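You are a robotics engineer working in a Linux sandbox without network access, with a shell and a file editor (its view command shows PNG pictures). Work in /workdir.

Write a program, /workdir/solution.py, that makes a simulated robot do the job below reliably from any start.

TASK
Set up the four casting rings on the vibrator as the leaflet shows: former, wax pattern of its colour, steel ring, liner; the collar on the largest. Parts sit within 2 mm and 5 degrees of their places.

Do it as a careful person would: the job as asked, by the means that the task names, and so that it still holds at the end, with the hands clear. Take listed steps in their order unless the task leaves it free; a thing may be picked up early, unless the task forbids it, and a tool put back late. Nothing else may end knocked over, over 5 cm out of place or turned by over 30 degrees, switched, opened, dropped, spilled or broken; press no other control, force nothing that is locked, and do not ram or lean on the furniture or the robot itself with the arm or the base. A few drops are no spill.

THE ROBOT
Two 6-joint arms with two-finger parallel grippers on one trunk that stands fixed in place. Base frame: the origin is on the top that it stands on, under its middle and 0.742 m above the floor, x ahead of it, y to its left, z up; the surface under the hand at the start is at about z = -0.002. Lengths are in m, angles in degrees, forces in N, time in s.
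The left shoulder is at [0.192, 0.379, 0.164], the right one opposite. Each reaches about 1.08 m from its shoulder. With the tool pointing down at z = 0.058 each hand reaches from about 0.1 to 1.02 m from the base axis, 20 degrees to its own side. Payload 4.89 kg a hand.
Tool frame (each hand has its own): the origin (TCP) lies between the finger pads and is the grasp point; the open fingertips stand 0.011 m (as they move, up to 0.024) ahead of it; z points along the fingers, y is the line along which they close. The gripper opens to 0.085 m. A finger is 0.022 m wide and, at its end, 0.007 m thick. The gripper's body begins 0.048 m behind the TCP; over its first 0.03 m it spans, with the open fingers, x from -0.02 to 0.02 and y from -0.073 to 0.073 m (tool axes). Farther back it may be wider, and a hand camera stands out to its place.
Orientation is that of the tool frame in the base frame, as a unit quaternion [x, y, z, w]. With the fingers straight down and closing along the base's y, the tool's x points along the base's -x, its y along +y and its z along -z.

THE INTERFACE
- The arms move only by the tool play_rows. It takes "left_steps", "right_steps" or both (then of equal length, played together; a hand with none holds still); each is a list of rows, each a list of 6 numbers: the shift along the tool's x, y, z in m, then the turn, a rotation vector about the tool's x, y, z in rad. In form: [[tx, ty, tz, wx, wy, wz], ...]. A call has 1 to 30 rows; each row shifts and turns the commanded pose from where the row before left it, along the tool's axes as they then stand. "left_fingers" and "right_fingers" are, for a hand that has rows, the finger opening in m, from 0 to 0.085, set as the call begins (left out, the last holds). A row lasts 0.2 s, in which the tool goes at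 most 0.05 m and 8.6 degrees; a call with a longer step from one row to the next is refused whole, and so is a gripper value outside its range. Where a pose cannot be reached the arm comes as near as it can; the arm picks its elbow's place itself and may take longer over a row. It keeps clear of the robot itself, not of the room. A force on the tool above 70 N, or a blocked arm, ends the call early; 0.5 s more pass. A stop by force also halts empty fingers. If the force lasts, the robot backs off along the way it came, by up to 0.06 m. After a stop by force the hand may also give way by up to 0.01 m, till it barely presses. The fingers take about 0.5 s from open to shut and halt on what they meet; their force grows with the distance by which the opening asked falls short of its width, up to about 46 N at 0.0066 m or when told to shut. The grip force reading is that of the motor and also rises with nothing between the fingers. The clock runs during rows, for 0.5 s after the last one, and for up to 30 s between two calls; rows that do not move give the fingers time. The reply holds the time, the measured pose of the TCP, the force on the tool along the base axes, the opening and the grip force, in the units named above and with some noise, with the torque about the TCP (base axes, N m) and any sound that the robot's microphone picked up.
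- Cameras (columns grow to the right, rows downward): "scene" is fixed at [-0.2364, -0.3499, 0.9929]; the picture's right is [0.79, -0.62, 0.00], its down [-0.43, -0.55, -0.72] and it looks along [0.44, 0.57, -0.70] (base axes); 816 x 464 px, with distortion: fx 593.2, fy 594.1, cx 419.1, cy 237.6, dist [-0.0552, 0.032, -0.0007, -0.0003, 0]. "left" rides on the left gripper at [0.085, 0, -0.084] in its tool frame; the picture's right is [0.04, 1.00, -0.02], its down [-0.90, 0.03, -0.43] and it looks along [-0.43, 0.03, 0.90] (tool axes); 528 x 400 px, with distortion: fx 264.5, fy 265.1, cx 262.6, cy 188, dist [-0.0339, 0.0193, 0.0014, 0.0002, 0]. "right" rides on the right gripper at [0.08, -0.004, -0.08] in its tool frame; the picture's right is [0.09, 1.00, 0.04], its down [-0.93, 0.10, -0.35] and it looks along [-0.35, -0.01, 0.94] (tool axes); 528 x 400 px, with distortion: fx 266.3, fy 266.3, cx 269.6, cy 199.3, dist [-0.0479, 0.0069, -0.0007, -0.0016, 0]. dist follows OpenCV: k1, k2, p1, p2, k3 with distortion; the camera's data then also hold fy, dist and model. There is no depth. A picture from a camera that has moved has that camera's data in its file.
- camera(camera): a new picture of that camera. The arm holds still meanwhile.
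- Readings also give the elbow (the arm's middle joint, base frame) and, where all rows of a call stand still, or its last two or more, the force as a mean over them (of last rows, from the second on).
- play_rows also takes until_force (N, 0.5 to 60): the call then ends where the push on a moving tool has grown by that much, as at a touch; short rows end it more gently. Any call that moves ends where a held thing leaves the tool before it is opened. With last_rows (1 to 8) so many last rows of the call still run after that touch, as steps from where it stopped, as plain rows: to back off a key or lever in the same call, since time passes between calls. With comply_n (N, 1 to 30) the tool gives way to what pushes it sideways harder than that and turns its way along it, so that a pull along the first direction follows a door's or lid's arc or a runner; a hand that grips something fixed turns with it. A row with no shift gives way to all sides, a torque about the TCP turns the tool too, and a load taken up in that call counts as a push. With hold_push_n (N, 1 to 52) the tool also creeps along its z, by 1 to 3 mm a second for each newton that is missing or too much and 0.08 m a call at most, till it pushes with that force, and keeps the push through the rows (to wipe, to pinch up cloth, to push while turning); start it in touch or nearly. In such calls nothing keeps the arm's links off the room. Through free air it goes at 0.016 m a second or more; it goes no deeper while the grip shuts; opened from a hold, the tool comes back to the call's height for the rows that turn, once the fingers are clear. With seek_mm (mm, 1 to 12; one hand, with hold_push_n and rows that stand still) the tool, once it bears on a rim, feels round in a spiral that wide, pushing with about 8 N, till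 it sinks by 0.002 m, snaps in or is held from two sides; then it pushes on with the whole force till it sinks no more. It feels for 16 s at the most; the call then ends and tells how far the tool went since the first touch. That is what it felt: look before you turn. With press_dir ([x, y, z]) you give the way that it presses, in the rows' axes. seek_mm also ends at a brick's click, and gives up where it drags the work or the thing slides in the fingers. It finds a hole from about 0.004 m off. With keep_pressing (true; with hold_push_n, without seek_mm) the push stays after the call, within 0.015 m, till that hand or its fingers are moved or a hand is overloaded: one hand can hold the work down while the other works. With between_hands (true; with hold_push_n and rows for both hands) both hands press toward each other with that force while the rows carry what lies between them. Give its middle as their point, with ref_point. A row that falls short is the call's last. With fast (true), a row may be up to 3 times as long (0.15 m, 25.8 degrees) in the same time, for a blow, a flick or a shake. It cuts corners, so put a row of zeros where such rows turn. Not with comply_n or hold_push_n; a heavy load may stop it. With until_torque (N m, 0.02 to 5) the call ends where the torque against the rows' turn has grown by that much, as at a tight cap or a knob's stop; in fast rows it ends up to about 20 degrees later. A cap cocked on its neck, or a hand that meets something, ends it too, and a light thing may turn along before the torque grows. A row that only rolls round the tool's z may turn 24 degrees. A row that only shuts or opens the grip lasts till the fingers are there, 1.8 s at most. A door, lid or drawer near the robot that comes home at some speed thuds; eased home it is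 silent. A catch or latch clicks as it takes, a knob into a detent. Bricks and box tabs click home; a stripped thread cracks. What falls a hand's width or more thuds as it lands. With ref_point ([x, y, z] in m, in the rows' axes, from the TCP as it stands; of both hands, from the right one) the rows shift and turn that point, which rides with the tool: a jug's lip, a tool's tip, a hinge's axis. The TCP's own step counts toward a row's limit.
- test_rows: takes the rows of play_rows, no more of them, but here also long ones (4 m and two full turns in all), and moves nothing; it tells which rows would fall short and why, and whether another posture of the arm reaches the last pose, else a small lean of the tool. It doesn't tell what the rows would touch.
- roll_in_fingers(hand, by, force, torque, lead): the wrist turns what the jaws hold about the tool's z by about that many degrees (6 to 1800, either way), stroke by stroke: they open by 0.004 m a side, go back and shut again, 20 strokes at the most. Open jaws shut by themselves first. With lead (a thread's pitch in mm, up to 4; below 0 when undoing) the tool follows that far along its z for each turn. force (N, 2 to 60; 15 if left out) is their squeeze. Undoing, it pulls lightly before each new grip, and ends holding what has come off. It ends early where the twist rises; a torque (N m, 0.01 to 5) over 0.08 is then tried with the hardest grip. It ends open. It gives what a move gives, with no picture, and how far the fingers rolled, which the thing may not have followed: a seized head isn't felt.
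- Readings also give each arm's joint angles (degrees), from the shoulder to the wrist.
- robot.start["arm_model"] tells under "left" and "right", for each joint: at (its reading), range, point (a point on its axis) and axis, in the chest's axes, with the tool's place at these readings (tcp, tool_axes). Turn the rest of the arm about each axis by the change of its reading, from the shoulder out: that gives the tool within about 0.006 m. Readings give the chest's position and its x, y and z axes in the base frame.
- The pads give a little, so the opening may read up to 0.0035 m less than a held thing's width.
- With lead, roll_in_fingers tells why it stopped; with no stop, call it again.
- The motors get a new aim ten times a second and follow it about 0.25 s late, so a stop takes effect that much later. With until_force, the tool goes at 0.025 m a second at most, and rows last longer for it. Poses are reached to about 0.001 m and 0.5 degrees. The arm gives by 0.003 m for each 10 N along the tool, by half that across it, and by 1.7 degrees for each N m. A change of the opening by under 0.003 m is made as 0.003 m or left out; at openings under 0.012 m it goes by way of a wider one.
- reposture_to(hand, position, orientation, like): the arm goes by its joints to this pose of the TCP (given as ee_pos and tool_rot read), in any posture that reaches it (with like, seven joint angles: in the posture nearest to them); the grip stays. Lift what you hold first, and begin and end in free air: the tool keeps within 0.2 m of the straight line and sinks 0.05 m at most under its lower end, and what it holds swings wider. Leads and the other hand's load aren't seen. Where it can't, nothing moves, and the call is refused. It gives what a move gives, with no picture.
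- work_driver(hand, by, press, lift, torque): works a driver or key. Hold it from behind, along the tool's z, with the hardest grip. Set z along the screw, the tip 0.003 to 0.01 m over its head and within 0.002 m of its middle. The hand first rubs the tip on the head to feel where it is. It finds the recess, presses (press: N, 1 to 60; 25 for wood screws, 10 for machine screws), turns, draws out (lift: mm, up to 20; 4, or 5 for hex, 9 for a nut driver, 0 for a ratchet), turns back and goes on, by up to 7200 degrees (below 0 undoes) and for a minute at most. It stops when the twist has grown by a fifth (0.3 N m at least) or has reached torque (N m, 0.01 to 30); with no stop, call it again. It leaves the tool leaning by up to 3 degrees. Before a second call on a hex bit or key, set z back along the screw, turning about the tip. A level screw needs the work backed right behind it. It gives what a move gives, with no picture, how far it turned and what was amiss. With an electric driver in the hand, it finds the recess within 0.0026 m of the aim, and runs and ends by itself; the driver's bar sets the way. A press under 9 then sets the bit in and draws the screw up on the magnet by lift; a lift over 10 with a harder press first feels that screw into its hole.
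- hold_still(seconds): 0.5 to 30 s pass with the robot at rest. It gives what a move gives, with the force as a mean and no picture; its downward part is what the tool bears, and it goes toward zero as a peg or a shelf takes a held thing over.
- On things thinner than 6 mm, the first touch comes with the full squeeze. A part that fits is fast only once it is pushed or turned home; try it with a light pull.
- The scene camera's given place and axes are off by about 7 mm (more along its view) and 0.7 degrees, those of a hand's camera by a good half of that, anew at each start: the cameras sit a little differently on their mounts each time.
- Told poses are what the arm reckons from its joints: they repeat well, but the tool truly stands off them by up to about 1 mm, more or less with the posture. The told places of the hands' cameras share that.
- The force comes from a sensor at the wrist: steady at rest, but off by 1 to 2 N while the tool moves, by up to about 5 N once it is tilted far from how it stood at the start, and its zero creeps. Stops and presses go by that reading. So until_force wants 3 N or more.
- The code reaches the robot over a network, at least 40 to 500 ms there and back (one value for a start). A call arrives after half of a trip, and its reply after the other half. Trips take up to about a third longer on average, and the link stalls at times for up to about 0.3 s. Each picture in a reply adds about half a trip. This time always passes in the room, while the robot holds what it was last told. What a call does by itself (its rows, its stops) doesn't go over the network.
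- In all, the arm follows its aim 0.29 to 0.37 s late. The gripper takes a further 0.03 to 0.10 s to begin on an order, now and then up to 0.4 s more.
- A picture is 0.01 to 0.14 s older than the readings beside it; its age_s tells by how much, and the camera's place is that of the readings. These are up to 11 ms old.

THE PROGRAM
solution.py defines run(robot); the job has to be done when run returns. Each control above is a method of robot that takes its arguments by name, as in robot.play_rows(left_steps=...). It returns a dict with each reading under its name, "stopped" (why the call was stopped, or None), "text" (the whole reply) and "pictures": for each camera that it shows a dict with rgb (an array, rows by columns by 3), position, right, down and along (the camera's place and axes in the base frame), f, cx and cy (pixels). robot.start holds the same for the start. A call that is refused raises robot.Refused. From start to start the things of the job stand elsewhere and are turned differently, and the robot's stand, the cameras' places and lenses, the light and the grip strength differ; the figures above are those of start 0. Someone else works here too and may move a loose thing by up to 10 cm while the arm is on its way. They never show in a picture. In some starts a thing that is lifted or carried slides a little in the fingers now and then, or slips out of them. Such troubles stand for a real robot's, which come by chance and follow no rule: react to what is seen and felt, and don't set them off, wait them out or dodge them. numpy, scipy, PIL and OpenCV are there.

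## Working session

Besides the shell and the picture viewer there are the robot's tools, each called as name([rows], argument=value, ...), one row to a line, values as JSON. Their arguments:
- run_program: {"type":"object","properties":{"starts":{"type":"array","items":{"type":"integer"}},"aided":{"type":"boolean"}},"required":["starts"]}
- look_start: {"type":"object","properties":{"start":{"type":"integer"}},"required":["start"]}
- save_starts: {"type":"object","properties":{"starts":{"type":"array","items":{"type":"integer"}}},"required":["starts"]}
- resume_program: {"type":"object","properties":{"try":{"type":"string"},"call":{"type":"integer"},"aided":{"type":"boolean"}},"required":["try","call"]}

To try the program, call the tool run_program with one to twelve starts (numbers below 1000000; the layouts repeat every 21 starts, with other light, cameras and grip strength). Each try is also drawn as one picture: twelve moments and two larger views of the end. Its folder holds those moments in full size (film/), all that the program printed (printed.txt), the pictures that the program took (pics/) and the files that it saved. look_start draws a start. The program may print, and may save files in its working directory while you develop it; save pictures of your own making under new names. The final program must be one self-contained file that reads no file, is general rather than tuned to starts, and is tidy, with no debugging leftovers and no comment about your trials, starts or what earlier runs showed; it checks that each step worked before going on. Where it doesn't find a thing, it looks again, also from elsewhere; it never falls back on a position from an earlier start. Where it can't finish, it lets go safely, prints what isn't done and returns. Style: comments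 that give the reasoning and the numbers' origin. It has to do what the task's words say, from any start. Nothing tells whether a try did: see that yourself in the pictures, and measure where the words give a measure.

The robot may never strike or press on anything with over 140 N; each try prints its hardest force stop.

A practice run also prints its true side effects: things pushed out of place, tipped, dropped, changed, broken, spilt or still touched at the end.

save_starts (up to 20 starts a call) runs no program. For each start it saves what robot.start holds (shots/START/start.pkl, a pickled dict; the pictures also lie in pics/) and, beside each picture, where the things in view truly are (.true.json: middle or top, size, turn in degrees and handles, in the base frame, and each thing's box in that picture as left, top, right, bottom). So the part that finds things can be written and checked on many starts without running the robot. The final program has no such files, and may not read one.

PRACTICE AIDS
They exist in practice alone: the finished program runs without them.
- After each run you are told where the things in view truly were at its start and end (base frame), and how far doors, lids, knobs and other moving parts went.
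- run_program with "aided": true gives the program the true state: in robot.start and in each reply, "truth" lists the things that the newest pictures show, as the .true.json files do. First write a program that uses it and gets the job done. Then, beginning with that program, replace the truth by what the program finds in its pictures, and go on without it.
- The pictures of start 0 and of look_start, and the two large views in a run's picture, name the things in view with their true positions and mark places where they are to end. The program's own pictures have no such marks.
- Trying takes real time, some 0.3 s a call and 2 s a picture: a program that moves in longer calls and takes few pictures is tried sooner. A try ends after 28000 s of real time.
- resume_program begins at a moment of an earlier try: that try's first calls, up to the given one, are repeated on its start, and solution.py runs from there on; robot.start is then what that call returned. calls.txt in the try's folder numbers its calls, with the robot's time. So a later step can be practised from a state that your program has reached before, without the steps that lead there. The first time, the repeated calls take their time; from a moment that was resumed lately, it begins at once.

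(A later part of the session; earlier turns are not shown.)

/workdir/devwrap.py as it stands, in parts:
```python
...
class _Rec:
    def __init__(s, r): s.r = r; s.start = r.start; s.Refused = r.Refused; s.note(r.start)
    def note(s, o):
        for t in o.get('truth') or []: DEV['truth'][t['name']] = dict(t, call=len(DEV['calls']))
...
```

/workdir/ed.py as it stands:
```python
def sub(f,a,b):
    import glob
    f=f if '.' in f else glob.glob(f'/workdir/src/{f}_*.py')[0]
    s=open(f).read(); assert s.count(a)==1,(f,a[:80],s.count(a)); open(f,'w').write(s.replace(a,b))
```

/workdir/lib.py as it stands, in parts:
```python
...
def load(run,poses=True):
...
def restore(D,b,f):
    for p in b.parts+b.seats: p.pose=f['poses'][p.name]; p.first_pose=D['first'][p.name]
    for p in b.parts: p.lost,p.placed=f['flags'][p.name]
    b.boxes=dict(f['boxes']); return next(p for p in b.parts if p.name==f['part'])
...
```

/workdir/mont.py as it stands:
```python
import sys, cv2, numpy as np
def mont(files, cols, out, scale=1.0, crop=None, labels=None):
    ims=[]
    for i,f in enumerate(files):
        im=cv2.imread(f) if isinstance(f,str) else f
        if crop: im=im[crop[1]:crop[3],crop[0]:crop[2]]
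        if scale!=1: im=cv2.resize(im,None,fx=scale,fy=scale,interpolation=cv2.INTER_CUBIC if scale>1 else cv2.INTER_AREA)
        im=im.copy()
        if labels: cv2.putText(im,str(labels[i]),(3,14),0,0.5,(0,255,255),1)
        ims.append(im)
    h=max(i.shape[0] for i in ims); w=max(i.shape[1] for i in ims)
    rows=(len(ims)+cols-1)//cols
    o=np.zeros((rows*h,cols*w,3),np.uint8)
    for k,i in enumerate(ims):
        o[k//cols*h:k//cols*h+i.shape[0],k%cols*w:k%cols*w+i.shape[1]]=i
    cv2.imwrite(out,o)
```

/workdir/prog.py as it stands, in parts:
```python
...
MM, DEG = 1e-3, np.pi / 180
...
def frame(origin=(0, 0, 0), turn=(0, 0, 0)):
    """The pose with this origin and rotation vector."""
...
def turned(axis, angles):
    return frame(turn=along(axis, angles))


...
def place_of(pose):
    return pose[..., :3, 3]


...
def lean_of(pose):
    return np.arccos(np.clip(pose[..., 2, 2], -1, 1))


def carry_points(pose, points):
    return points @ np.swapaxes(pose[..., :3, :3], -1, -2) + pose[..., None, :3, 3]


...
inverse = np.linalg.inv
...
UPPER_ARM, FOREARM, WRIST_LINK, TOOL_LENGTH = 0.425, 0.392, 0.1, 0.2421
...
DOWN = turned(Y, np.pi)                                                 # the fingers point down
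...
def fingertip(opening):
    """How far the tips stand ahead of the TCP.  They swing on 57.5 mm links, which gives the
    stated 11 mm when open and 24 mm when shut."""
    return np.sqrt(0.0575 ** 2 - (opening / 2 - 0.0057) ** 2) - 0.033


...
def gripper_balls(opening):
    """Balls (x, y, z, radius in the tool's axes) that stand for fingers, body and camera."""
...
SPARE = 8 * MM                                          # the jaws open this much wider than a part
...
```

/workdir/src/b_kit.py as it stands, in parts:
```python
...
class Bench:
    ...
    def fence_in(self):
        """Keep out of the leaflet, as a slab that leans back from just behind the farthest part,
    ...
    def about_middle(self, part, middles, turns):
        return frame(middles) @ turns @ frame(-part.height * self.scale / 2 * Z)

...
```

```bash
cd /workdir && cat src/h_*.py src/i_*.py src/z_*.py; cat t47.py; cat devhooks.py
```

```text
# ------------------------------------------------------------------------------- the assembly

TOUCH = 4                                               # N; the force reading errs by up to 2


class Transfer:
    """One attempt to take one part to its place."""

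    def __init__(self, arms, part, plan):
        self.arms, self.bench, self.part = arms, arms.bench, part
        self.plan, self.hand = plan, plan.hand
        part.pose = self.origin = plan.start
        self.lifted = False

    def go(self, goal):
        if not self.arms.travel(self.hand, goal):
            raise Setback("there is no free way")

    def ease(self, goal, step=0.005):
        """A move on which nothing should be met."""
        stopped = self.hand.slide(goal, step, until_force=2 * TOUCH)
        if stopped:
            raise Stopped(stopped)

    def settle(self, goal):
        """Go to a pose and correct a miss, down to the 0.6 mm by which the joints stick."""
        self.ease(goal)
        for _ in range(3):
            miss = place_of(self.hand.pose) - place_of(goal)
            if length(miss[:2]) > 0.6 * MM:
                self.ease(frame(-0.5 * miss) @ self.hand.aim)

    def peek(self, above, point):
        """Look at a point under a pose.  If there is room, the hand stands back for it, so that
        it shows clear of the fingers and of whatever is held."""
        hand, camera = self.hand, above @ self.hand.camera
        sight, offset = camera[:3, :3] @ (Z - 0.22 * Y), point - place_of(camera)
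        back = (offset - sight * offset[2] / min(sight[2], -0.2)) * (X + Y)
        back *= min(1, 0.06 / length(back))
        balls = self.arms.balls(hand.opening, hand.held, hand.grip)
        for share, higher in ((1, 0), (1, 0.03), (0.5, 0.03), (0, 0.06), (0, 0.03), (0, 0)):
            goal = frame(share * back + higher * Z) @ above
            if share and (self.arms.gap(goal, balls, [hand.held]) < 10 * MM or self.arms.freedom(hand, goal) < 0):
                continue
            if self.arms.travel(hand, goal):
                return hand.look()
        raise Setback("there is no free way")

    def confirm(self, views):
        """Measure the part anew, since someone may have moved it.  Returns by how much it is off."""
        before, pose = self.part.pose, seen_again(self.bench, self.part, views)
        if pose is None:
            raise Setback("it is not where it was seen")
        self.part.pose = self.origin = pose
        return length(place_of(pose) - place_of(before))

    def pick(self):
        part, hand, grip = self.part, self.hand, self.plan.grip
        first = self.peek(raised(part.pose @ inverse(grip), 0.05), self.bench.middle(part, part.pose))
        self.confirm([first])
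        # A last look, with the fingertips just over the part.  That one is from the side, and
        # the two together place the part better than either.
        goal = part.pose @ inverse(grip)
        top = carry_points(goal, self.arms.balls(0, part, grip)[len(gripper_balls(0)):, :3])[:, 2].max()
        self.go(raised(goal, top + 8 * MM - self.tips(goal)))
        last = hand.look()
        if self.confirm([last]) > 2.5 * MM:
            raise Setback("it has been moved")
        self.confirm([first, last])
        self.settle(part.pose @ inverse(grip))
        self.close()
        # The jaws centre the part between them; along the pads it stays where it was.
        hand.held, hand.grip = part, inverse(hand.pose) @ part.pose
        hand.grip[1, 3] = grip[1, 3]
        self.lifted = True

    def tips(self, tool):
        """The height of the lowest corner of the fingers."""
        return carry_points(tool, gripper_balls(self.hand.opening)[:, :3])[:, 2].min()

    def close(self):
        hand, width = self.hand, self.plan.width
        first, more, most, enough = SQUEEZE[self.part.kind]
        if self.part.kind == "pattern" and has_fallen(self.origin):
            first -= 6 * more                           # its heads may meet the pads corner first
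        for squeeze in np.arange(first, most + 1e-6, more) * MM:
            # The jaws make no step under 3 mm, and from that near they also arrive gently.
            if squeeze < 3.3 * MM:
                hand.fingers(width - squeeze + 3.3 * MM)
            hand.fingers(width - squeeze)
            if self.part.kind == "former":
                hand.fingers(None)                      # rubber takes a second to come to rest
            if hand.reading("grasp_force") >= enough:
                break
        if hand.reading("grasp_force") < enough / 4 or hand.opening > width + 1.5 * MM:
            raise Setback("the jaws did not close on it")

    def check_grip(self, view):
        """Measure the part in the fingers.  One picture tells distance poorly, so the simplest
        story that fits is believed: it stayed put, it sank and swung, or it slid any way."""
        part, hand = self.part, self.hand
        squash = np.eye(4)
        if part.kind == "former":                       # it grows in height by half its squeeze
            squeeze = np.clip(1 - hand.opening / self.plan.width, 0, 0.25)
            squash[:3, :3] += squeeze * (np.outer(Z, Z) / 2 - np.outer(hand.grip[1, :3], hand.grip[1, :3]))
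        pivot = hand.pose @ frame(self.plan.pinch, np.arctan2(hand.pose[2, 0], hand.pose[2, 2]) * Y)
        swings = 1 if part.kind == "pattern" else 5     # wax is too light to swing of itself
        plays = np.repeat([MM, DEG], 3) * [[0.3, 0.4, 0.1, 0.7, 0.3, 0.7], [0.1, 0.4, 4, 1, swings, 1],
                                           [4, 0.4, 4, 1.5, 7, 2]]
        best = Finder(self.bench, part, [view], squash).simplest(part.pose, plays, pivot)
        if best.match < FAIR_MATCH and hand.reading("grasp_force") < 1:
            hand.held = hand.grip = None
            part.pose = frame(place_of(part.pose) * (X + Y) + self.bench.table * Z)
            raise Setback("it slipped out of the fingers")
        if best.match >= FAIR_MATCH:
            part.pose, hand.grip = best.pose, inverse(hand.pose) @ best.pose

    def home(self):
        return frame(place_of(self.bench.home(self.part)), turn_of(self.plan.goal))

    def over(self, height):
        """The tool's pose that holds the part so high over its place."""
        return raised(self.home() @ inverse(self.hand.grip), height)

    def height(self):
        return place_of(self.hand.pose @ self.hand.grip)[2] - place_of(self.home())[2]

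    def carry(self):
        """Bring the part near its place, and measure both from there: so close by, the errors of
        the arm and of the camera are the same for the two."""
        support, overhead = self.bench.support(self.part), self.bench.overhead(self.part)
        self.ease(raised(self.hand.aim, 0.015), 0.003)
        view = self.peek(self.over(overhead), self.bench.middle(support, support.pose))
        self.check_grip(view)
        # Half hidden, a former's rim is easily confused with its seat's; so look close by first.
        sighting = Finder(self.bench, support, [view]).simplest(support.pose, [play_of(0.6, 0), play_of(2, 0)])
        if sighting.match >= FAIR_MATCH:
            support.pose = sighting.pose
        elif sighting.seen > 0.25 and sighting.match < TRACE_MATCH:
            raise Setback(f"the {support.name} is not where it was seen")
        self.go(self.over(overhead))

    def lower(self, end):
        """Go straight down till the part is that high over its place, or rests on something."""
        # A brush with the wall on the way in stops the arm too, so go on while it still sinks.
        for _ in range(5):
            before = self.height()
            stopped = self.hand.slide(raised(self.hand.aim, end - 0.7 * MM - before), 0.002, until_force=TOUCH)
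            if stopped and "force" not in stopped:
                raise Stopped(stopped)
            if not stopped or not end + 0.5 * MM < self.height() < min(before, self.bench.mouth(self.part)) - MM:
                break

    def insert(self, attempt):
        """Returns whether the part went in.  Later attempts are made a little to each side."""
        mouth = self.bench.mouth(self.part)
        aside = 0.6 * MM * np.sqrt(max(attempt - 1, 0)) * radial(np.array(attempt * 2.4))
        self.settle(frame(aside) @ self.over(mouth + 2.5 * MM))
        self.lower(0)
        # A peg that misses its socket slides down beside it, to within 2.5 mm of its place.
        if self.height() > (2 * MM if self.part.kind == "pattern" else 0.6 * mouth):
            return False
        # A lightly held part that met the rim may have given way in the fingers instead.
        self.check_grip(self.hand.look())
        return self.height() < 0.65 * mouth

    def insert_liner(self, attempt):
        """A liner has 0.3 mm of play, less than the arm can aim.  So it is dipped in aslant, its
        low edge is leant against the ring's far wall, which lines the two up, and it is righted."""
        hand, mouth, radius = self.hand, self.bench.mouth(self.part), self.part.radius * self.bench.scale
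        ahead = radial(np.arange(8) * np.pi / 4 + attempt)
        slant = np.arcsin(3.8 * MM / radius)            # the low edge is 3.8 mm under the middle

        def dipped(share, push, depth):
            edge = place_of(self.home()) + radius * ahead + mouth * Z
            return (frame(edge + (push * ahead - depth * Z) * MM, share * slant * np.cross(Z, ahead))
                    @ frame(-edge) @ self.over(mouth))

        stages = np.array([dipped(*stage) for stage in (
            (1, -2.5, -6), (1, -2.5, 2.3), (1, 0.5, 2.3), (0.5, 1, 2.3), (0, 1.4, 2.6), (0, 1, 5), (0, 0, 9))])
        balls = self.arms.balls(hand.opening)
        room = np.minimum(self.arms.freedom(hand, stages[2]), self.arms.gap(stages[2], balls, [self.part]))
        stages = stages[:, np.argmax(np.minimum(room, 0.02))]
        self.settle(stages[0])
        way = np.concatenate([np.concatenate([straight(start, goal, 1.2 * MM), [goal] * 2])
                              for start, goal in zip(stages, stages[1:])])
        hand.play(way, until_force=2 * TOUCH)
        if self.height() > mouth - 3 * MM:
            return False
        # It is let go once the fingertips are just over the ring, and slides down the rest.
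        end = place_of(self.home())[2] + mouth + 2 * MM - self.tips(self.over(0))
        self.settle(self.over(mouth - 10 * MM))
        self.lower(end)
        return self.height() < end + 6 * MM

    def release(self):
        hand = self.hand
        if hand.held:
            self.part.pose = hand.pose @ hand.grip
        hand.held = hand.grip = None
        # A finger inside the collar needs more room, since the wall curves round it.
        hand.fingers(self.plan.width + SPARE + 6 * MM * (self.part.kind == "collar"))
        hand.slide(raised(hand.aim, 0.035), 0.005)

    def inspect(self):
        """Two views give the part's height and lean as well as its place."""
        views = [self.hand.look(), self.peek(raised(self.hand.aim, 0.005), place_of(self.home()))]
        if not seen_home(self.bench, self.part, views, FAINT_MATCH):
            raise Setback("it does not sit right")

    def fit(self):
        self.pick()
        for attempt in range(8):
            try:
                self.carry()
                if (self.insert_liner if self.part.kind == "liner" else self.insert)(attempt):
                    break
            except Stopped:
                self.check_grip(self.hand.look())
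                slid = place_of(self.hand.grip) - place_of(self.plan.grip)
                if length(slid) > 3 * MM and length(place_of(self.part.pose) - place_of(self.origin)) < 0.03:
                    raise Setback("it slid in the fingers as it was lifted") from None
        else:
            raise Setback("it does not go in")
        self.release()
        self.inspect()

    def set_down(self, pose):
        hand = self.hand
        self.ease(raised(hand.aim, 0.015), 0.003)
        self.go(raised(pose @ inverse(hand.grip), 0.02))
        hand.slide(pose @ inverse(hand.grip), 0.002, until_force=TOUCH)

    def set_aside(self):
        self.pick()
        self.set_down(self.plan.goal)
        self.release()
        self.part.lost = True                           # it may roll a little

    def back_out(self):
        """After a setback: put what is held back where it came from, and get clear."""
        hand = self.hand
        self.part.lost = True
        if hand.held:
            try:
                self.set_down(self.origin)
            except Setback:                             # then on whatever lies under the hand
                if hand.reading("grasp_force") > 1:
                    hand.slide(raised(hand.aim, self.bench.table - self.tips(hand.aim)), 0.003, until_force=TOUCH)
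        self.release()


class Job:
    ROUNDS, TRIES = 3, 6                                # over all parts, and for one part in a round

    def __init__(self, robot):
        self.bench = Bench()
        self.arms = Arms(robot, self.bench)
        self.surveyor, self.planner = Surveyor(self.arms), Planner(self.arms)

    @staticmethod
    def succeeds(subject, step, *arguments):
        try:
            step(*arguments)
        except Setback as setback:
            print(f"{subject}: {setback}.")
            return False
        return True

    def attempt(self, part):
        """One try at a part.  Raises a Setback only if another try would change nothing."""
        if part.lost and not Search(self.surveyor, part).run():
            raise Setback("it cannot be found")
        if part.placed:
            return
        plan, step = self.planner.choose(part, [self.bench.home(part)]), Transfer.fit
        if plan is None:
            # It is hemmed in or on its head, so it is first put down where there is room.
            plans = (self.planner.choose(part, goals) for goals in self.planner.lay_bys(part))
            plan, step = next(filter(None, plans), None), Transfer.set_aside
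        if plan is None:
            raise Setback("neither hand can get at it")
        transfer = Transfer(self.arms, part, plan)
        if not self.succeeds(f"The {part.name}", step, transfer):
            self.succeeds("Backing out", transfer.back_out)
            # A part that fell may have struck the work; an empty hand may have met a moved part.
            self.succeeds("Looking round", self.surveyor.review if transfer.lifted
                          else self.surveyor.check_loose_parts)

    def assemble(self, parts):
        """Work through the parts in the leaflet's order, always at the first that is not in place."""
        tries = dict.fromkeys(parts, self.TRIES)
        while due := [part for part in tries if tries[part] and not part.placed and self.bench.is_due(part)]:
            part = due[0]
            tries[part] = tries[part] - 1 if self.succeeds(f"The {part.name}", self.attempt, part) else 0
        self.succeeds("Looking over the work", self.surveyor.review)

    def run(self):
        if any(self.succeeds("The survey", self.surveyor.survey) for _ in range(self.ROUNDS)):
            # The collar hides its set and is easily knocked askew, so the rest is finished first.
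            for parts in [self.bench.parts[:-1]] * self.ROUNDS + [self.bench.parts] * 2:
                if not all(part.placed for part in parts):
                    self.assemble(parts)
        for hand in self.arms.hands:
            self.succeeds("Drawing back", self.arms.rest, hand)
        missing = [part.name for part in self.bench.parts if not part.placed]
        print(f"Not in place: {', '.join(missing)}." if missing else "All four casting rings are set up.")


def run(robot):
    Job(robot).run()
from lib import *
D,b,arms,view=load('020_start28'); m=D['measures'][0]; p=restore(D,b,m); p.pose=m['got']; p.lost=False; b.fence_in()
arms.resting=lambda h:h is not arms.hands[0]
P=Planner(arms); t=time.time()
for goals in P.lay_bys(p):
    print('goals',len(goals),round(time.time()-t))
    for g in goals:
        o=sorted(P.offers(p,g),key=lambda o:o[0]); print(' ',round(lean_of(g)/DEG),place_of(g),len(o),[(round(c,1),pl.hand.name,round(180-lean_of(pl.grip)/DEG),round(pl.pinch[0]*1e3),next(arms.ways(pl.hand,raised(ends_of(pl)[0],.015),raised(ends_of(pl)[1],.02),arms.balls(pl.width,p,pl.grip),p),None) is not None) for c,pl in o[:3]])
def _tname(p):
    return {'former':f'{p.colour} rubber former','pattern':f'{p.colour} wax pattern','ring':f'{SIZES[p.size]} casting ring','liner':f'{SIZES[p.size]} ring liner','collar':'orange overflow collar'}.get(p.kind)
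def _d(a, b):
    m = inverse(a) @ b; return f'{(place_of(m)*1000).round(1)}{(turn_of(m)/DEG).round(1)}'
def _truth(p, pose):
    t = DEV['truth'].get(_tname(p))
    if not t or len(DEV['calls']) - t['call'] > 0: return ''
    c = DEV['bench'].middle(p, pose)
    return f" T{((np.array([*t['centre'][:2], t['foot_top_z'][0]]) - [*c[:2], pose[2,3]])*1000).round(1)} tilt {t['tilt']} yaw {t['yaw']+90}"
def _hook(cls, name):
    def deco(f):
        old = getattr(cls, name); setattr(cls, name, lambda s, *a, **k: f(old, s, *a, **k))
    return deco
@_hook(Surveyor, 'survey')
def _(old, s):
    DEV['bench'] = s.bench; DEV['quiet'] = True
    try: old(s)
    finally: DEV['hands'] = {h.name: (h.mount, h.offset) for h in s.arms.hands}; DEV['quiet'] = False
    DEV['first'] = {p.name: p.pose for p in s.bench.parts + s.bench.seats}
    print('scale', round(s.bench.scale, 4), 'table', round(s.bench.table, 4), 'yaw', round(yaw_of(s.bench.vibrator)/DEG, 1), 'missing', [p.name for p in s.bench.parts if p.pose is None])
@_hook(Transfer, 'pick')
def _(old, s):
    t = s.part.pose @ inverse(s.plan.grip)
    print(f"== {s.part.name} {s.hand.name} w {s.plan.width*1000:.1f} tilt {180-lean_of(s.plan.grip)/DEG:.0f} pinch {s.plan.pinch[0]*1000:.0f} lean {lean_of(s.plan.start)/DEG:.0f}->{lean_of(s.plan.goal)/DEG:.0f} yaw {yaw_of(t@DOWN)/DEG:.0f}->{yaw_of(s.plan.goal@inverse(s.plan.grip)@DOWN)/DEG:.0f} call {len(DEV['calls'])} t {s.hand.link.readings['time']}")
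    return old(s)
@_hook(Transfer, 'close')
def _(old, s):
    try: old(s)
    finally: print(f"  close under {(s.plan.width-s.hand.asked)*1000:.2f} read {(s.hand.opening-s.plan.width)*1000:.1f} F {s.hand.reading('grasp_force')}")
for _n in ('insert', 'insert_liner'):
  @_hook(Transfer, _n)
  def _(old, s, attempt):
    n = len(DEV['calls']); r = old(s, attempt)
    print(f"  insert {r} #{attempt} height {s.height()*1000:.1f} mouth {s.bench.mouth(s.part)*1000:.1f} stops", [(o['stopped'][11:17], o[s.hand.name+'_ee_pos'][2]) for c, k, o in DEV['calls'][n:] if o.get('stopped')])
    return r
@_hook(Finder, 'near')
def _(old, s, pose, play, pivot=None, trials=600):
    r = old(s, pose, play, pivot, trials)
    if not DEV.get('quiet', True):
        f = frame(place_of(pose)) if pivot is None else pivot
        print(f"  {'see ' if pivot is None else 'held'} v{DEV['views']-1} {s.part.kind} m {r.match:.2f} {_d(f, r.pose @ inverse(pose) @ f)}{_truth(s.part, r.pose)}")
        DEV.setdefault('fits', []).append(dict(view=DEV['views']-1, n=len(s.views), part=s.part.name, pose=pose, play=play, pivot=pivot, shape=s.shape, got=r.pose, match=r.match, poses={p.name: p.pose for p in s.bench.parts + s.bench.seats}, boxes=dict(s.bench.boxes)))
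    return r
def _state(b): return dict(poses={p.name: p.pose for p in b.parts + b.seats}, flags={p.name: (p.lost, p.placed) for p in b.parts}, boxes=dict(b.boxes), view=DEV['views'], call=len(DEV['calls']))
def _tt(p):
    t = DEV['truth'].get(_tname(p))
    return f" T{(np.array(t['centre'])*1000).round()} tilt {t['tilt']} age {len(DEV['calls'])-t['call']}" if t else ''
@_hook(Search, 'run')
def _(old, s):
    DEV['quiet'] = True; DEV.setdefault('searches', []).append(dict(_state(s.bench), part=s.part.name)); c = _time.process_time()
    try: r = old(s)
    finally: DEV['quiet'] = False
    p = s.part; print(f"  SEARCH#{len(DEV['searches'])-1} {p.name} {r} placed {p.placed}", r and (s.bench.middle(p, p.pose)*1000).round(), r and round(lean_of(p.pose)/DEG), _tt(p), 'cpu', round(_time.process_time()-c))
    return r
@_hook(Search, '_measure')
def _(old, s, lead, views):
    r = old(s, lead, views); DEV.setdefault('measures', []).append(dict(_state(s.bench), part=s.part.name, lead=lead, n=len(views), got=r.pose, match=r.match))
    print(f"  measure#{len(DEV['measures'])-1} v{DEV['views']-1} m {r.match:.2f} {(s.bench.middle(s.part, r.pose)*1000).round()} lean {lean_of(r.pose)/DEG:.0f}")
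    return r
@_hook(Finder, 'among')
def _(old, s, *a):
    q = DEV.get('quiet', True); DEV['quiet'] = True
    try: return old(s, *a)
    finally: DEV['quiet'] = q
@_hook(Surveyor, 'review')
def _(old, s):
    was = [p for p in s.bench.parts if p.placed]; old(s); print('  REVIEW lost:', [p.name for p in was if not p.placed])
@_hook(Surveyor, 'check_loose_parts')
def _(old, s):
    DEV['quiet'] = True; print('  LOOSE')
    try: old(s)
    finally: DEV['quiet'] = False
DROPS = {}
_rng = np.random.default_rng()
@_hook(Arms, 'travel')
def _(old, s, hand, goal, opening=None):
    p = hand.held
    if p and length(place_of(goal) - place_of(hand.aim)) > .06 and p.name not in DEV.setdefault('dropped', []):
        DEV['dropped'].append(p.name)
        if _rng.random() < DROPS.get(p.kind, 0):
            way = s.way_to(hand, goal)
            if way is not None:
                hand.play(way[:_rng.integers(1, len(way))]); w = hand.asked; hand.play(hand.aim[None], min(w + .018, .085)); hand.fingers(w)
                print('  PRACTICE DROP', (place_of(hand.pose @ hand.grip)*1000).round()); raise Stopped('dropped')
    return old(s, hand, goal, opening)
```

```bash
cd /workdir && cat src/f_*.py
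```

```text
# ---------------------------------------------------------------------------------- the survey

def seen_again(bench, part, views):
    """A loose part's pose, measured anew where it was last seen; None if it is gone from there."""
    # The height and lean of a part that stands are known better than pictures tell them.  One
    # that lies shows less of its rims.
    play, needed = ((play_of(2, 0, 0, part.twist(3 * DEG) / DEG), FAIR_MATCH) if lean_of(part.pose) < 1e-6
                    else (play_of(1, 0.5, 1.5, 3), TRACE_MATCH))
    sighting = Finder(bench, part, views).near(part.pose, play)
    if sighting.match >= FAIR_MATCH:
        return sighting.pose
    return part.pose if sighting.match >= needed or sighting.seen < 0.25 else None


def seen_home(bench, part, views, needed):
    """Look whether a part sits in its place, and note the answer."""
    finder, home, yaw = Finder(bench, part, views), bench.home(part), part.twist(2 * DEG) / DEG
    if part.kind == "liner":
        # Its rim hardly shows inside the ring.  So the ring has to be there with a pale bore, and
        # no liner may be seen to stand out of it.
        pose, match, _ = Finder(bench, bench.support(part), views).near(home, play_of(0.4, 0))
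        higher = finder.among(raised(pose, np.arange(10, 55) * MM), play_of(0.3, 0.5), 1)[0]
        stands_out = higher.match > GOOD_MATCH and higher.pose[2, 3] > home[2, 3] + 8.5 * MM
        part.placed = match > TRACE_MATCH and not (stands_out or finder.is_bare(pose))
    else:
        pose, match, _ = finder.simplest(home, [play_of(0.6, 0.6, 0.7, yaw), play_of(1.5, 3, 3, 3 * yaw)])
        part.placed = match > needed and bench.is_home(part, pose)
    part.lost = not part.placed
    if part.placed:
        part.pose = frame((bench.middle(part, pose) - place_of(home)) * (X + Y)) @ home
    return part.placed


class Surveyor:
    """Calibrates the cameras and finds the things on the bench."""

    def __init__(self, arms):
        self.arms, self.bench = arms, arms.bench

    def find_vibrator(self):
        """Look down on the table before each arm in turn, till the seats are seen."""
        for ahead, inward in ((0.3, 0.1), (0.3, 0.3), (0.3, -0.1), (0.42, 0.2), (0.42, 0.0)):
            for hand in self.arms.hands:
                point = hand.shoulder * (X + Y) + [ahead, hand.side * inward, 0]
                view = self.arms.look_at(hand, point, 0.45, 10 * DEG)
                if view and self._find_seats(view, point):
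                    return
        raise Setback("the vibrator was not found")

    def _find_seats(self, view, point):
        bench, best = self.bench, (0.0,)
        for bench.scale in np.arange(0.86, 1.15, 0.07):
            poses = frame(grid(point + VIBRATOR[2] * bench.scale * Z, 0.26, 4 * MM))
            found = [Finder(bench, seat, [view]).among(poses, play_of(2, 8), 2)[0] for seat in bench.seats]
            best = max(best, (sum(s.match for s in found), bench.scale, found), key=lambda entry: entry[0])
        if best[0] < 4 * 0.5:
            return False
        _, bench.scale, found = best
        for seat, sighting in zip(bench.seats, found):
            seat.pose = sighting.pose
        if self._fit_vibrator() < 8 * MM:
            bench.fence_in()
            return True
        bench.boxes.clear()
        for seat in bench.seats:
            seat.pose = None
        return False

    def _fit_vibrator(self):
        """Set the vibrator's pose from its seats.  Returns the worst seat's distance from its place."""
        bench = self.bench
        places = np.array([place_of(seat.pose) for seat in bench.seats]) * (X + Y)
        offsets = places - places.mean(0)
        yaw = np.arctan2(np.cross(SEAT_PLACES, offsets)[:, 2].sum(), (SEAT_PLACES * offsets).sum())
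        bench.vibrator = frame(places.mean(0) + bench.table * Z, yaw * Z)
        bench.stand_box("vibrator", places.mean(0), VIBRATOR)
        return length((carry_points(bench.sized(bench.vibrator), SEAT_PLACES) - places)[:, :2]).max()

    def calibrate(self, hand):
        """Look at the seats from all round.  Different yaws show how the camera sits across the
        tool, different slants how it sits along it, and looking past them how it is turned."""
        middle = place_of(self.bench.vibrator) + VIBRATOR[2] * Z
        out = middle - hand.shoulder
        bearing, views = np.arctan2(out[1], out[0]), []
        for farther in (0.0, 0.05):
            for yaw, slant, distance, aside in ((-120, 20, 0.16, 0), (-80, -15, 0.23, 0.07),
                                                (-60, 40, 0.2, 0), (0, 5, 0.22, -0.08), (60, 35, 0.23, 0.06),
                                                (100, -10, 0.18, 0), (140, 20, 0.16, 0)):
                yaw = bearing + yaw * DEG
                point = middle + aside * radial(yaw + np.pi / 2)
                views.append(self.arms.look_at(hand, point, distance + farther, slant * DEG, yaw))
            if self._adjust(hand, [view for view in views if view]):
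                hand.calibrated = True
                return

    def _adjust(self, hand, views):
        """Bundle adjustment.  The first hand also fixes the kit's scale, the table's height and
        the seats; the second one only how far its own reckoning is off from that."""
        bench, first = self.bench, not self.arms.other(hand).calibrated
        scale, places = bench.scale, np.array([place_of(seat.pose)[:2] for seat in bench.seats])

        def misses(unknowns):                           # all in mm, mrad or thousandths
            hand.mount = frame(unknowns[:3] * MM, unknowns[3:6] * MM)
            if first:
                bench.scale, bench.table = scale + unknowns[6] * MM, unknowns[7] * MM
                for seat, place in zip(bench.seats, places + unknowns[8:].reshape(4, 2) * MM):
                    seat.pose = frame([*place, bench.table + VIBRATOR[2] * bench.scale])
            else:
                hand.offset = frame(unknowns[6:] * MM)
            return np.concatenate([unknowns / 20] + [
                ((view.project(bench.sized(seat.pose), e.points) - e.pixels) * e.normals).sum(1) / e.doubt
                for view, seat, e in found])

        unknowns = np.zeros(16 if first else 9)
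        for play, trials in ((play_of(7, 9), 2000), (play_of(1, 1), 100), (play_of(0.3, 0.3), 20)):
            found = []
            for view, seat in itertools.product(views, bench.seats):
                finder = Finder(bench, seat, [view])
                sighting = finder.near(seat.pose, play, trials=trials)
                if sighting.match > 0.5:
                    found.append((view, seat, finder.edges(view, sighting.pose)))
            if len(found) < 12:
                return False
            unknowns = least_squares(misses, unknowns, loss="soft_l1").x
            misses(unknowns)
        self._fit_vibrator()
        return True

    def views_of(self, aims):
        """A view for each aim (the arguments of look_at), by the hand that is out if it can."""
        views = [None] * len(aims)
        for hand in self.arms.by_readiness():
            views = [view or self.arms.look_at(hand, *aim) for view, aim in zip(views, aims)]
        return [view for view in views if view]

    def find_parts(self):
        """Look round the vibrator, then farther out and with the other hand, till all are found."""
        bench = self.bench
        for (reach, count), hand in itertools.product(((0.16, 7), (0.27, 9)), self.arms.hands):
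            missing = [part for part in bench.parts if part.lost]
            if missing and hand.calibrated:
                points = circle(place_of(bench.vibrator), reach, count)
                views = [self.arms.look_at(hand, point, 0.29) for point in points]
                self._find_standing(missing, [view for view in views if view], reach + 0.18)
        bench.fence_in()

    def _find_standing(self, parts, views, reach):
        """Find parts that stand upright on the table or in the rack.  Tubes of neighbouring sizes
        look much alike, so the best matches choose first and no two share a place.  The yellow
        pattern looks like a gold crown, so it comes last and has to be in the others' rack."""
        bench, racked = self.bench, [part for part in self.bench.parts if part.kind == "pattern"]
        for in_rack in (False, True):
            spots = grid(place_of(bench.vibrator), reach, 3 * MM) + in_rack * RACK_FOOT * bench.scale * Z
            spots = spots[bench.distance(spots + 12 * MM * Z, as_seen=True) > 0]
            poses = frame(spots, yaw_of(bench.vibrator) * Z)
            offers = [(sighting, part) for part in parts if (part in racked) == in_rack
                      for sighting in Finder(bench, part, views).among(poses, play_of(1.5, 0, 0, 20 * in_rack), 4)]
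            for sighting, part in sorted(offers, key=lambda offer: (in_rack * offer[1].size, -offer[0].match)):
                place = place_of(sighting.pose)
                stray = in_rack and any(length(place - place_of(other.pose)) > 3.5 * RACK_PIECE[0]
                                        for other in racked if not other.lost)
                if part.lost and sighting.match > GOOD_MATCH and not stray and bench.has_room(part, sighting.pose):
                    part.pose = part.first_pose = bench.upright(part, place, yaw_of(sighting.pose))
                    part.lost = False
                    if in_rack:
                        bench.stand_box(part.name, place, RACK_PIECE)

    def survey(self):
        """Does whatever of the survey is not done yet."""
        if not self.bench.boxes:
            self.find_vibrator()
        for hand in sorted(self.arms.hands, key=self.arms.resting):
            if not hand.calibrated:
                self.calibrate(hand)
        if not self.arms.by_readiness():
            raise Setback("the cameras could not be calibrated")
        self.find_parts()

    def check_loose_parts(self):
        """Look whether the loose parts are still where they were, and find any that is not."""
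        views = self.views_of([(point, 0.29) for point in circle(place_of(self.bench.vibrator), 0.16, 7)])
        for part in self.bench.parts:
            if not (part.lost or part.placed) and seen_again(self.bench, part, views) is None:
                part.lost = True
                Search(self, part).run()

    def review(self):
        """Look whether the vibrator and the uppermost part of each set are still in place."""
        bench = self.bench
        middle = place_of(bench.vibrator) + 0.09 * Z
        views = self.views_of([(middle, 0.19, 22 * DEG, yaw * DEG) for yaw in (-100, 20, 140)])
        if not views:
            return
        found = [Finder(bench, seat, views).among(frame(grid(place_of(seat.pose), 0.12, 3 * MM)),
                                                  play_of(1.5, 0), 2)[0] for seat in bench.seats]
        shifts = [place_of(sighting.pose) - place_of(seat.pose) for seat, sighting in zip(bench.seats, found)]
        if min(sighting.match for sighting in found) > GOOD_MATCH and length(np.array(shifts)).max() > 1.5 * MM:
            for part in bench.seats + [part for part in bench.parts if part.placed]:
                part.pose = frame(shifts[part.size]) @ part.pose
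            self._fit_vibrator()
        for size in range(4):
            for part in reversed([part for part in bench.parts if part.placed and part.size == size]):
                # What is under a part shows only if that is gone altogether, not if it is askew.
                if (seen_home(bench, part, views, FAINT_MATCH)
                        or Search(self, part).run() and bench.is_near_home(part, part.pose)):
                    break


class Search:
    """The search for one part that was moved, has fallen or was missed."""

    PLAY = play_of(2, 3, 10, 10)                        # half the steps between the poses tried

    def __init__(self, surveyor, part):
        self.surveyor, self.arms, self.bench, self.part = surveyor, surveyor.arms, surveyor.bench, part

    def run(self):
        """Look round where it was last, then ever wider.  Returns whether it was found."""
        bench, part = self.bench, self.part
        home, middle = bench.home(part), place_of(bench.vibrator)
        last = middle if part.pose is None else place_of(part.pose) * (X + Y) + bench.table * Z
        known = [pose for pose in (home, part.pose, part.first_pose) if pose is not None]
        examined = []
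        for centre, reach, count in ((last, 0.05, 3), (last, 0.18, 6), (middle, 0.2, 7), (middle, 0.38, 11)):
            points = circle(centre + 0.03 * Z, reach, count)
            finder = Finder(bench, part, self.surveyor.views_of([(point, 0.27) for point in points]))
            leads = finder.among(self._resting_poses(finder, grid(centre, reach + 0.15, 3.5 * MM)), self.PLAY, 6)
            leads += [finder.near(pose, play_of(1.5, 1.5, 2, 5)) for pose in known]
            best, best_views = Sighting(None, 0.0, 0.0), []
            for lead in sorted(leads, key=lambda sighting: -sighting.match)[:4]:
                place = bench.middle(part, lead.pose)
                if lead.match > max(TRACE_MATCH, best.match - 0.2) and all(length(place - old) > 0.012 for old in examined):
                    examined.append(place)
                    views = self._look_closely(place)
                    sighting = self._measure(lead.pose, views)
                    if sighting.match > best.match:
                        best, best_views = sighting, views
            if best.match > GOOD_MATCH:
                if not (bench.is_near_home(part, best.pose) and seen_home(bench, part, best_views, best.match - 0.12)):
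                    part.pose, part.lost = best.pose, False
                    bench.fence_in()
                return True
        # It is nowhere else, so a fainter sign of it in its place will do.
        return seen_home(bench, part, self._look_closely(bench.middle(part, home)), FAIR_MATCH)

    def _resting_poses(self, finder, spots):
        """All the ways it could lie at those of the spots that show its colour."""
        bench, part, turns = self.bench, self.part, self.part.attitudes()
        girth = HUB[0, 0] if part.kind == "pattern" else part.radius
        heights = (np.abs(turns[:, 2, 2]) * part.height / 2 + np.sin(lean_of(turns)) * girth) * bench.scale
        # The leaflet is left out, since it has pictures of the parts on it.
        spots = bench.floor(part, spots[bench.behind(spots) < LEAFLET_FOOT[1]])
        if part.kind in ("former", "pattern"):          # the others show the table through their middle
            points, tint, count = spots + heights.min() * Z, 0, 0
            for view in finder.views:
                pixels = view.project(np.eye(4), points)
                tint, count = tint + sample(view.tint(part.colour), pixels), count + sample(view.free, pixels)
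            spots = spots[np.argsort(-tint / (count + np.ones(len(spots))))[:1200]]
        poses = bench.about_middle(part, spots[:, None] + along(Z, heights), turns).reshape(-1, 4, 4)
        return poses[bench.has_room(part, poses)]

    def _look_closely(self, point):
        """Views from three sides; with the other hand too, if the first cannot get round it."""
        views = []
        for hand in self.arms.by_readiness():
            views += filter(None, [self.arms.look_at(hand, point, 0.16, 27 * DEG, yaw * DEG)
                                   for yaw in (-100, 20, 140)])
            sights = [unit(place_of(view.pose) - point) for view in views]
            if any(one @ other < np.cos(25 * DEG) for one in sights for other in sights):
                break
        return views

    def _measure(self, lead, views):
        """The best fit near a lead, from its most promising attitudes."""
        bench, part, turns = self.bench, self.part, self.part.attitudes()
        finder = Finder(bench, part, views)
        middles = np.concatenate([grid(bench.middle(part, lead) + height * MM * Z, 7 * MM, 2.3 * MM)
                                  for height in (-8, -4, 0, 4, 8)])
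        poses = bench.about_middle(part, middles[:, None], turns)
        scores = finder.score(poses.reshape(-1, 4, 4), 18, blurred=True).reshape(poses.shape[:2])
        starts = [poses[scores[:, turn].argmax(), turn] for turn in np.argsort(-scores.max(0))[:6]]
        # A former's two faces look much alike; in doubt, it has kept the attitude that it had.
        kept = lead if part.pose is None else bench.about_middle(part, bench.middle(part, lead),
                                                                 frame(turn=turn_of(part.pose)))
        best = max((finder.near(pose, self.PLAY) for pose in [lead, kept] + starts),
                   key=lambda s: s.match + 0.05 * (lean_of(inverse(kept) @ s.pose) < 20 * DEG))
        best = max(best, finder.near(best.pose, self.PLAY / 3), key=lambda s: s.match)
        if part.kind not in ("former", "pattern") and lean_of(best.pose) > np.pi / 2:
            best = best._replace(pose=bench.end_for_end(part, best.pose))
        # If it stands on a known level, that gives its height and lean better than the pictures.
        levels = [bench.table + height * bench.scale for height in (0, RACK_FOOT, VIBRATOR[2])]
        level = min(levels + [bench.home(part)[2, 3]], key=lambda height: abs(height - best.pose[2, 3]))
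        if lean_of(best.pose) < 7 * DEG and abs(level - best.pose[2, 3]) < 4 * MM:
            upright = bench.upright(part, [*bench.middle(part, best.pose)[:2], level], yaw_of(best.pose))
            standing = finder.near(upright, play_of(1, 0, 0, part.twist(3 * DEG) / DEG))
            if standing.match > best.match - 0.1:
                best = best._replace(pose=standing.pose)
        return best if bench.has_room(part, best.pose) else best._replace(match=0.0)
```

```bash
cd /workdir && export OMP_NUM_THREADS=1 && sed -n 150,165p runs/020_start28/calls.txt | cut -c1-160; grep -v "^  see\|^  held" runs/020_start28/out.txt | head -20 | cut -c1-200; cat devwrap.py | head -60; cat build.sh
```

```text
150 232.7 s play_rows
151 232.8 s camera
152 234.9 s play_rows
153 235.0 s test_rows
154 237.2 s play_rows
155 238.2 s play_rows
156 238.3 s camera
157 240.1 s play_rows
158 242.4 s play_rows
159 242.6 s test_rows
160 244.9 s play_rows
161 245.8 s play_rows
162 245.9 s camera
163 246.2 s test_rows
164 250.9 s play_rows
165 251.8 s play_rows
scale 0.9826 table -0.0 yaw -3.6 missing []
== mini yellow former left w 38.6 tilt 0 pinch 0 lean 0->0 yaw -94->-94 call 100 t 172.9
  close under 6.00 read -4.8 F 13.1
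  insert True #0 height -0.3 mouth 4.8 stops [('row 5 ', 0.0874)]
== small green former left w 44.9 tilt 0 pinch 0 lean 0->0 yaw -109->-109 call 134 t 217.1
  close under 6.00 read -4.2 F 16.4
The small green former: it slipped out of the fingers.
  REVIEW lost: []
  measure#0 v41 m 0.71 [440. 488.  11.] lean 178
  SEARCH#0 small green former True placed False [440. 488.  11.] 178  cpu 4
The small green former: neither hand can get at it.
  test_rows: right hand would fall short: row 24, 25, 26 (row 24: the arm would meet the robot's body; short by 0.003 m and 0.0 degrees; another posture of the arm reaches the last pose)
  test_rows: right hand would fall short: row 23, 24, 25, 26, 27 (row 23: the arm would meet the robot's body; short by 0.021 m and 0.0 degrees; no clear posture reaches the last pose from here; it do
  test_rows: right hand would fall short: row 24, 25, 26 (row 24: the arm would meet the robot's body; short by 0.003 m and 0.0 degrees; another posture of the arm reaches the last pose)
  test_rows: right hand would fall short: row 24, 25, 26 (row 24: the arm would meet the robot's body; short by 0.003 m and 0.0 degrees; another posture of the arm reaches the last pose)
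== medium blue former left w 51.2 tilt 34 pinch -7 lean 0->0 yaw 11->11 call 211 t 325.9
  close under 6.00 read -4.5 F 10.1
  insert True #0 height 1.7 mouth 4.8 stops [('row 4 ', 0.0861), ('row 2 ', 0.0861)]
== large red former left w 57.5 tilt 0 pinch 0 lean 0->0 yaw 11->11 call 247 t 373.7
  close under 6.00 read -5.1 F 6.7


# ======================= development wrapper (not part of the final program) =======================
import pickle as _pk, sys as _sys, time as _time, traceback as _tb
np.set_printoptions(precision=2, suppress=True, linewidth=200)
DEV = {'calls': [], 'truth': {}, 'views': 0}
class _Rec:
    def __init__(s, r): s.r = r; s.start = r.start; s.Refused = r.Refused; s.note(r.start)
    def note(s, o):
        for t in o.get('truth') or []: DEV['truth'][t['name']] = dict(t, call=len(DEV['calls']))
    def __getattr__(s, n):
        def f(**kw):
            try: o = getattr(s.r, n)(**kw)
            except s.Refused as e:
                DEV['calls'].append((n, kw, str(e))); print('REFUSED', n, e); raise
            DEV['calls'].append((n, kw, o)); s.note(o)
            if n == 'camera': DEV['views'] += 1
            if n == 'test_rows' and 'fall short' in o['text']: print('  test_rows:', o['text'][:200].replace('\n', ' '))
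            return o
        return f
_run = run
def run(robot):
    live = type(robot).__name__ != 'Replay'
    out = _sys.stdout
    if live: _sys.stdout = open('out.txt', 'w', buffering=1)
    t0 = _time.time(); c0 = _time.process_time()
    try: _run(_Rec(robot))
    except Exception: _tb.print_exc(file=_sys.stdout); print('CRASH', file=out)
    finally:
        print('real', round(_time.time() - t0), 'cpu', round(_time.process_time() - c0), 'calls', len(DEV['calls']), 'views', DEV['views'])
        if live:
            b = DEV.pop('bench', None)
            if b: DEV['bench'] = dict(scale=b.scale, table=b.table, vibrator=b.vibrator, poses={p.name: p.pose for p in b.parts + b.seats})
            _pk.dump(dict(DEV, start=robot.start), open('log.pkl', 'wb')); _sys.stdout = out
#!/bin/bash
# build.sh [dev]
cd /workdir; cat src/[a-z]_*.py > prog.py
if [ "$1" = dev ]; then cat prog.py devwrap.py devhooks.py > solution.py; else cp prog.py solution.py; fi
cat prog.py devwrap.py devhooks.py > progdev.py
python -m py_compile solution.py
```

```bash
cd /workdir && export OMP_NUM_THREADS=1 && cat > t48.py <<'E'
from lib import *
D,b,arms,view=load('020_start28'); m=D['measures'][0]; p=restore(D,b,m); p.pose=m['got']; p.lost=False; b.fence_in()
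print(place_of(p.pose), lean_of(p.pose)/DEG, place_of(b.vibrator))
radius,height=p.radius*b.scale,p.height*b.scale
opening=2*radius+SPARE
balls=gripper_balls(opening)
for lean in (55,60,64,70,75,80,90):
  for toollean in (45,55,60,65,70):
    # pinch near the (former's) bottom end
    pose=b.about_middle(p,np.array([.5,.3,b.table+abs(np.cos(lean*DEG))*height/2+np.sin(lean*DEG)*radius]),turned(Y,lean*DEG))
    pin=place_of(pose@frame(4.1*MM*Z))
    tool=frame(pin)@turned(Y,-toollean*DEG)@DOWN@frame(-(fingertip(2*radius)-4*MM)*Z)
    out=[]
    for flip in (0,np.pi):
        t=tool@turned(Z,flip)
        pts=carry_points(t,balls[:,:3]); g=pts[:,2]-balls[:,3]-b.table
        out.append((round(g.min()*1000,1),int(g.argmin())))
    print(lean,toollean,'tilt',round(180-lean_of(inverse(tool)@pose)/DEG),out, 'wrist z',round((place_of(tool@frame(-TOOL_LENGTH*Z))[2]-b.table)*1000))
E
python t48.py
```

```text
[0.44 0.49 0.02] 177.71605273681143 [ 0.35  0.36 -0.  ]
55 45 tilt 100 [(np.float64(11.3), 4), (np.float64(11.3), 0)] wrist z 205
55 55 tilt 110 [(np.float64(-3.3), 34), (np.float64(10.4), 0)] wrist z 170
55 60 tilt 115 [(np.float64(-15.9), 34), (np.float64(10.1), 0)] wrist z 151
55 65 tilt 120 [(np.float64(-28.3), 34), (np.float64(9.8), 0)] wrist z 131
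55 70 tilt 125 [(np.float64(-40.4), 34), (np.float64(0.4), 32)] wrist z 110
60 45 tilt 105 [(np.float64(12.1), 4), (np.float64(12.1), 0)] wrist z 205
60 55 tilt 115 [(np.float64(-2.6), 34), (np.float64(11.2), 0)] wrist z 171
60 60 tilt 120 [(np.float64(-15.1), 34), (np.float64(10.9), 0)] wrist z 152
60 65 tilt 125 [(np.float64(-27.5), 34), (np.float64(10.6), 0)] wrist z 131
60 70 tilt 130 [(np.float64(-39.7), 34), (np.float64(1.2), 32)] wrist z 110
64 45 tilt 109 [(np.float64(12.6), 4), (np.float64(12.6), 0)] wrist z 206
64 55 tilt 119 [(np.float64(-2.1), 34), (np.float64(11.7), 0)] wrist z 171
64 60 tilt 124 [(np.float64(-14.6), 34), (np.float64(11.3), 0)] wrist z 152
64 65 tilt 129 [(np.float64(-27.0), 34), (np.float64(11.1), 0)] wrist z 132
64 70 tilt 134 [(np.float64(-39.2), 34), (np.float64(1.6), 32)] wrist z 111
70 45 tilt 115 [(np.float64(13.1), 4), (np.float64(13.1), 0)] wrist z 206
70 55 tilt 125 [(np.float64(-1.6), 34), (np.float64(12.2), 0)] wrist z 172
70 60 tilt 130 [(np.float64(-14.1), 34), (np.float64(11.9), 0)] wrist z 153
70 65 tilt 135 [(np.float64(-26.5), 34), (np.float64(11.6), 0)] wrist z 132
70 70 tilt 140 [(np.float64(-38.7), 34), (np.float64(2.2), 32)] wrist z 111
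75 45 tilt 120 [(np.float64(13.3), 4), (np.float64(13.3), 0)] wrist z 207
75 55 tilt 130 [(np.float64(-1.3), 34), (np.float64(12.4), 0)] wrist z 172
75 60 tilt 135 [(np.float64(-13.9), 34), (np.float64(12.1), 0)] wrist z 153
75 65 tilt 140 [(np.float64(-26.3), 34), (np.float64(11.8), 0)] wrist z 133
75 70 tilt 145 [(np.float64(-38.4), 34), (np.float64(2.4), 32)] wrist z 112
80 45 tilt 125 [(np.float64(13.4), 4), (np.float64(13.4), 0)] wrist z 207
80 55 tilt 135 [(np.float64(-1.3), 34), (np.float64(12.5), 0)] wrist z 172
80 60 tilt 140 [(np.float64(-13.8), 34), (np.float64(12.2), 0)] wrist z 153
80 65 tilt 145 [(np.float64(-26.2), 34), (np.float64(11.9), 0)] wrist z 133
80 70 tilt 150 [(np.float64(-38.4), 34), (np.float64(2.5), 32)] wrist z 112
90 45 tilt 135 [(np.float64(13.0), 4), (np.float64(13.0), 0)] wrist z 206
90 55 tilt 145 [(np.float64(-1.6), 34), (np.float64(12.1), 0)] wrist z 172
90 60 tilt 150 [(np.float64(-14.1), 34), (np.float64(11.8), 0)] wrist z 153
90 65 tilt 155 [(np.float64(-26.5), 34), (np.float64(11.6), 0)] wrist z 132
90 70 tilt 160 [(np.float64(-38.7), 34), (np.float64(2.1), 32)] wrist z 111
```

```bash
cd /workdir && export OMP_NUM_THREADS=1 && python - <<'E'
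from ed import sub
sub('g','A former that is let go at 64 degrees','A former that is let go at 68 degrees')
sub('g','(0, 64, 90, 180)','(0, 68, 90, 180)')
E
bash build.sh dev; python t47.py
```

```text
goals 0 0
goals 1 6
  68 [0.22 0.56 0.02] 40 [(np.float64(19.0), 'left', 135, 0, True), (np.float64(19.0), 'left', 135, 0, True), (np.float64(19.3), 'left', 135, 0, True)]
goals 4 18
  90 [0.22 0.56 0.02] 304 [(np.float64(11.0), 'left', 145, 0, True), (np.float64(11.0), 'left', 145, 0, True), (np.float64(11.2), 'left', 145, 0, True)]
  90 [0.19 0.16 0.02] 2 [(np.float64(19.4), 'right', 155, 0, True), (np.float64(19.4), 'right', 155, 0, True)]
  90 [0.39 0.16 0.02] 70 [(np.float64(11.2), 'left', 135, 0, True), (np.float64(11.2), 'left', 135, 0, True), (np.float64(11.7), 'left', 135, 0, True)]
  90 [0.22 0.56 0.02] 303 [(np.float64(11.6), 'left', 135, 0, True), (np.float64(11.6), 'left', 135, 0, True), (np.float64(11.6), 'left', 135, 0, True)]
goals 3 45
  180 [0.22 0.55 0.01] 520 [(np.float64(4.6), 'left', 165, 0, True), (np.float64(4.6), 'left', 165, 0, True), (np.float64(4.6), 'left', 165, 0, True)]
  180 [0.22 0.55 0.01] 520 [(np.float64(4.6), 'left', 165, 0, True), (np.float64(4.6), 'left', 165, 0, True), (np.float64(4.6), 'left', 165, 0, True)]
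  180 [0.19 0.16 0.01] 606 [(np.float64(4.0), 'left', 165, 0, True), (np.float64(4.0), 'left', 165, 0, True), (np.float64(4.1), 'left', 165, 0, True)]
```

resume_program(try="020_start28", call=160)

```text
start 28: the program ran to its end; ended at 245 s after 0 calls; force stops 0; side effects: none; picture: runs/021_start28/film.png
truly, at the start (base frame, m): red rubber former middle [0.482, 0.408, 0.009], turned -93.0 degrees; red wax pattern middle [0.333, 0.565, 0.027], turned -94.0 degrees; large casting ring middle [0.477, 0.219, 0.026], turned -104.0 degrees; large ring liner middle [0.306, 0.161, 0.025], turned -114.0 degrees; blue rubber former middle [0.205, 0.455, 0.009], turned -114.0 degrees; blue wax pattern middle [0.412, 0.559, 0.027], turned -94.0 degrees; medium casting ring middle [0.223, 0.35, 0.025], turned -87.0 degrees; medium ring liner middle [0.36, 0.227, 0.023], turned -77.0 degrees; green rubber former middle [0.437, 0.488, 0.009], turned -108.0 degrees; green wax pattern middle [0.294, 0.568, 0.027], turned -94.0 degrees; small casting ring middle [0.238, 0.251, 0.023], turned -98.0 degrees; small ring liner middle [0.463, 0.156, 0.022], turned -107.0 degrees; yellow rubber former middle [0.352, 0.503, 0.009], turned -112.0 degrees; yellow wax pattern middle [0.373, 0.563, 0.027], turned -94.0 degrees; mini casting ring middle [0.468, 0.307, 0.022], turned -88.0 degrees; mini ring liner middle [0.235, 0.151, 0.02], turned -78.0 degrees
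truly, at the end (base frame, m): 
CRASH
```

```bash
cd /workdir && cat runs/021_start28/out.txt | tail -12
```

```text
    ~~~^^^^^^^
  File "solution.py", line 1806, in __init__
    self.arms = Arms(robot, self.bench)
                ~~~~^^^^^^^^^^^^^^^^^^^
  File "solution.py", line 897, in __init__
    self.bench, self.hands = bench, [Hand(link, "left"), Hand(link, "right")]
                                     ~~~~^^^^^^^^^^^^^^
  File "solution.py", line 747, in __init__
    self.camera = inverse(self.pose) @ camera_pose(start["pictures"][name])
                                                   ~~~~~~~~~~~~~~~~~^^^^^^
KeyError: 'left'
real 0 cpu 0 calls 0 views 0
```

```bash
cd /workdir && python - <<'E'
s=open('devwrap.py').read()
s=s.replace("""    def __init__(s, r): s.r = r; s.start = r.start; s.Refused = r.Refused; s.note(r.start)
""","""    def __init__(s, r):
        s.r = r; s.start = r.start; s.Refused = r.Refused; s.note(r.start)
        for n in ('left', 'right'):
            if n not in s.start['pictures']: s.start['pictures'][n] = r.camera(camera=n)['pictures'][n]
""")
open('devwrap.py','w').write(s)
E
bash build.sh dev
```

```text
(no output)
```

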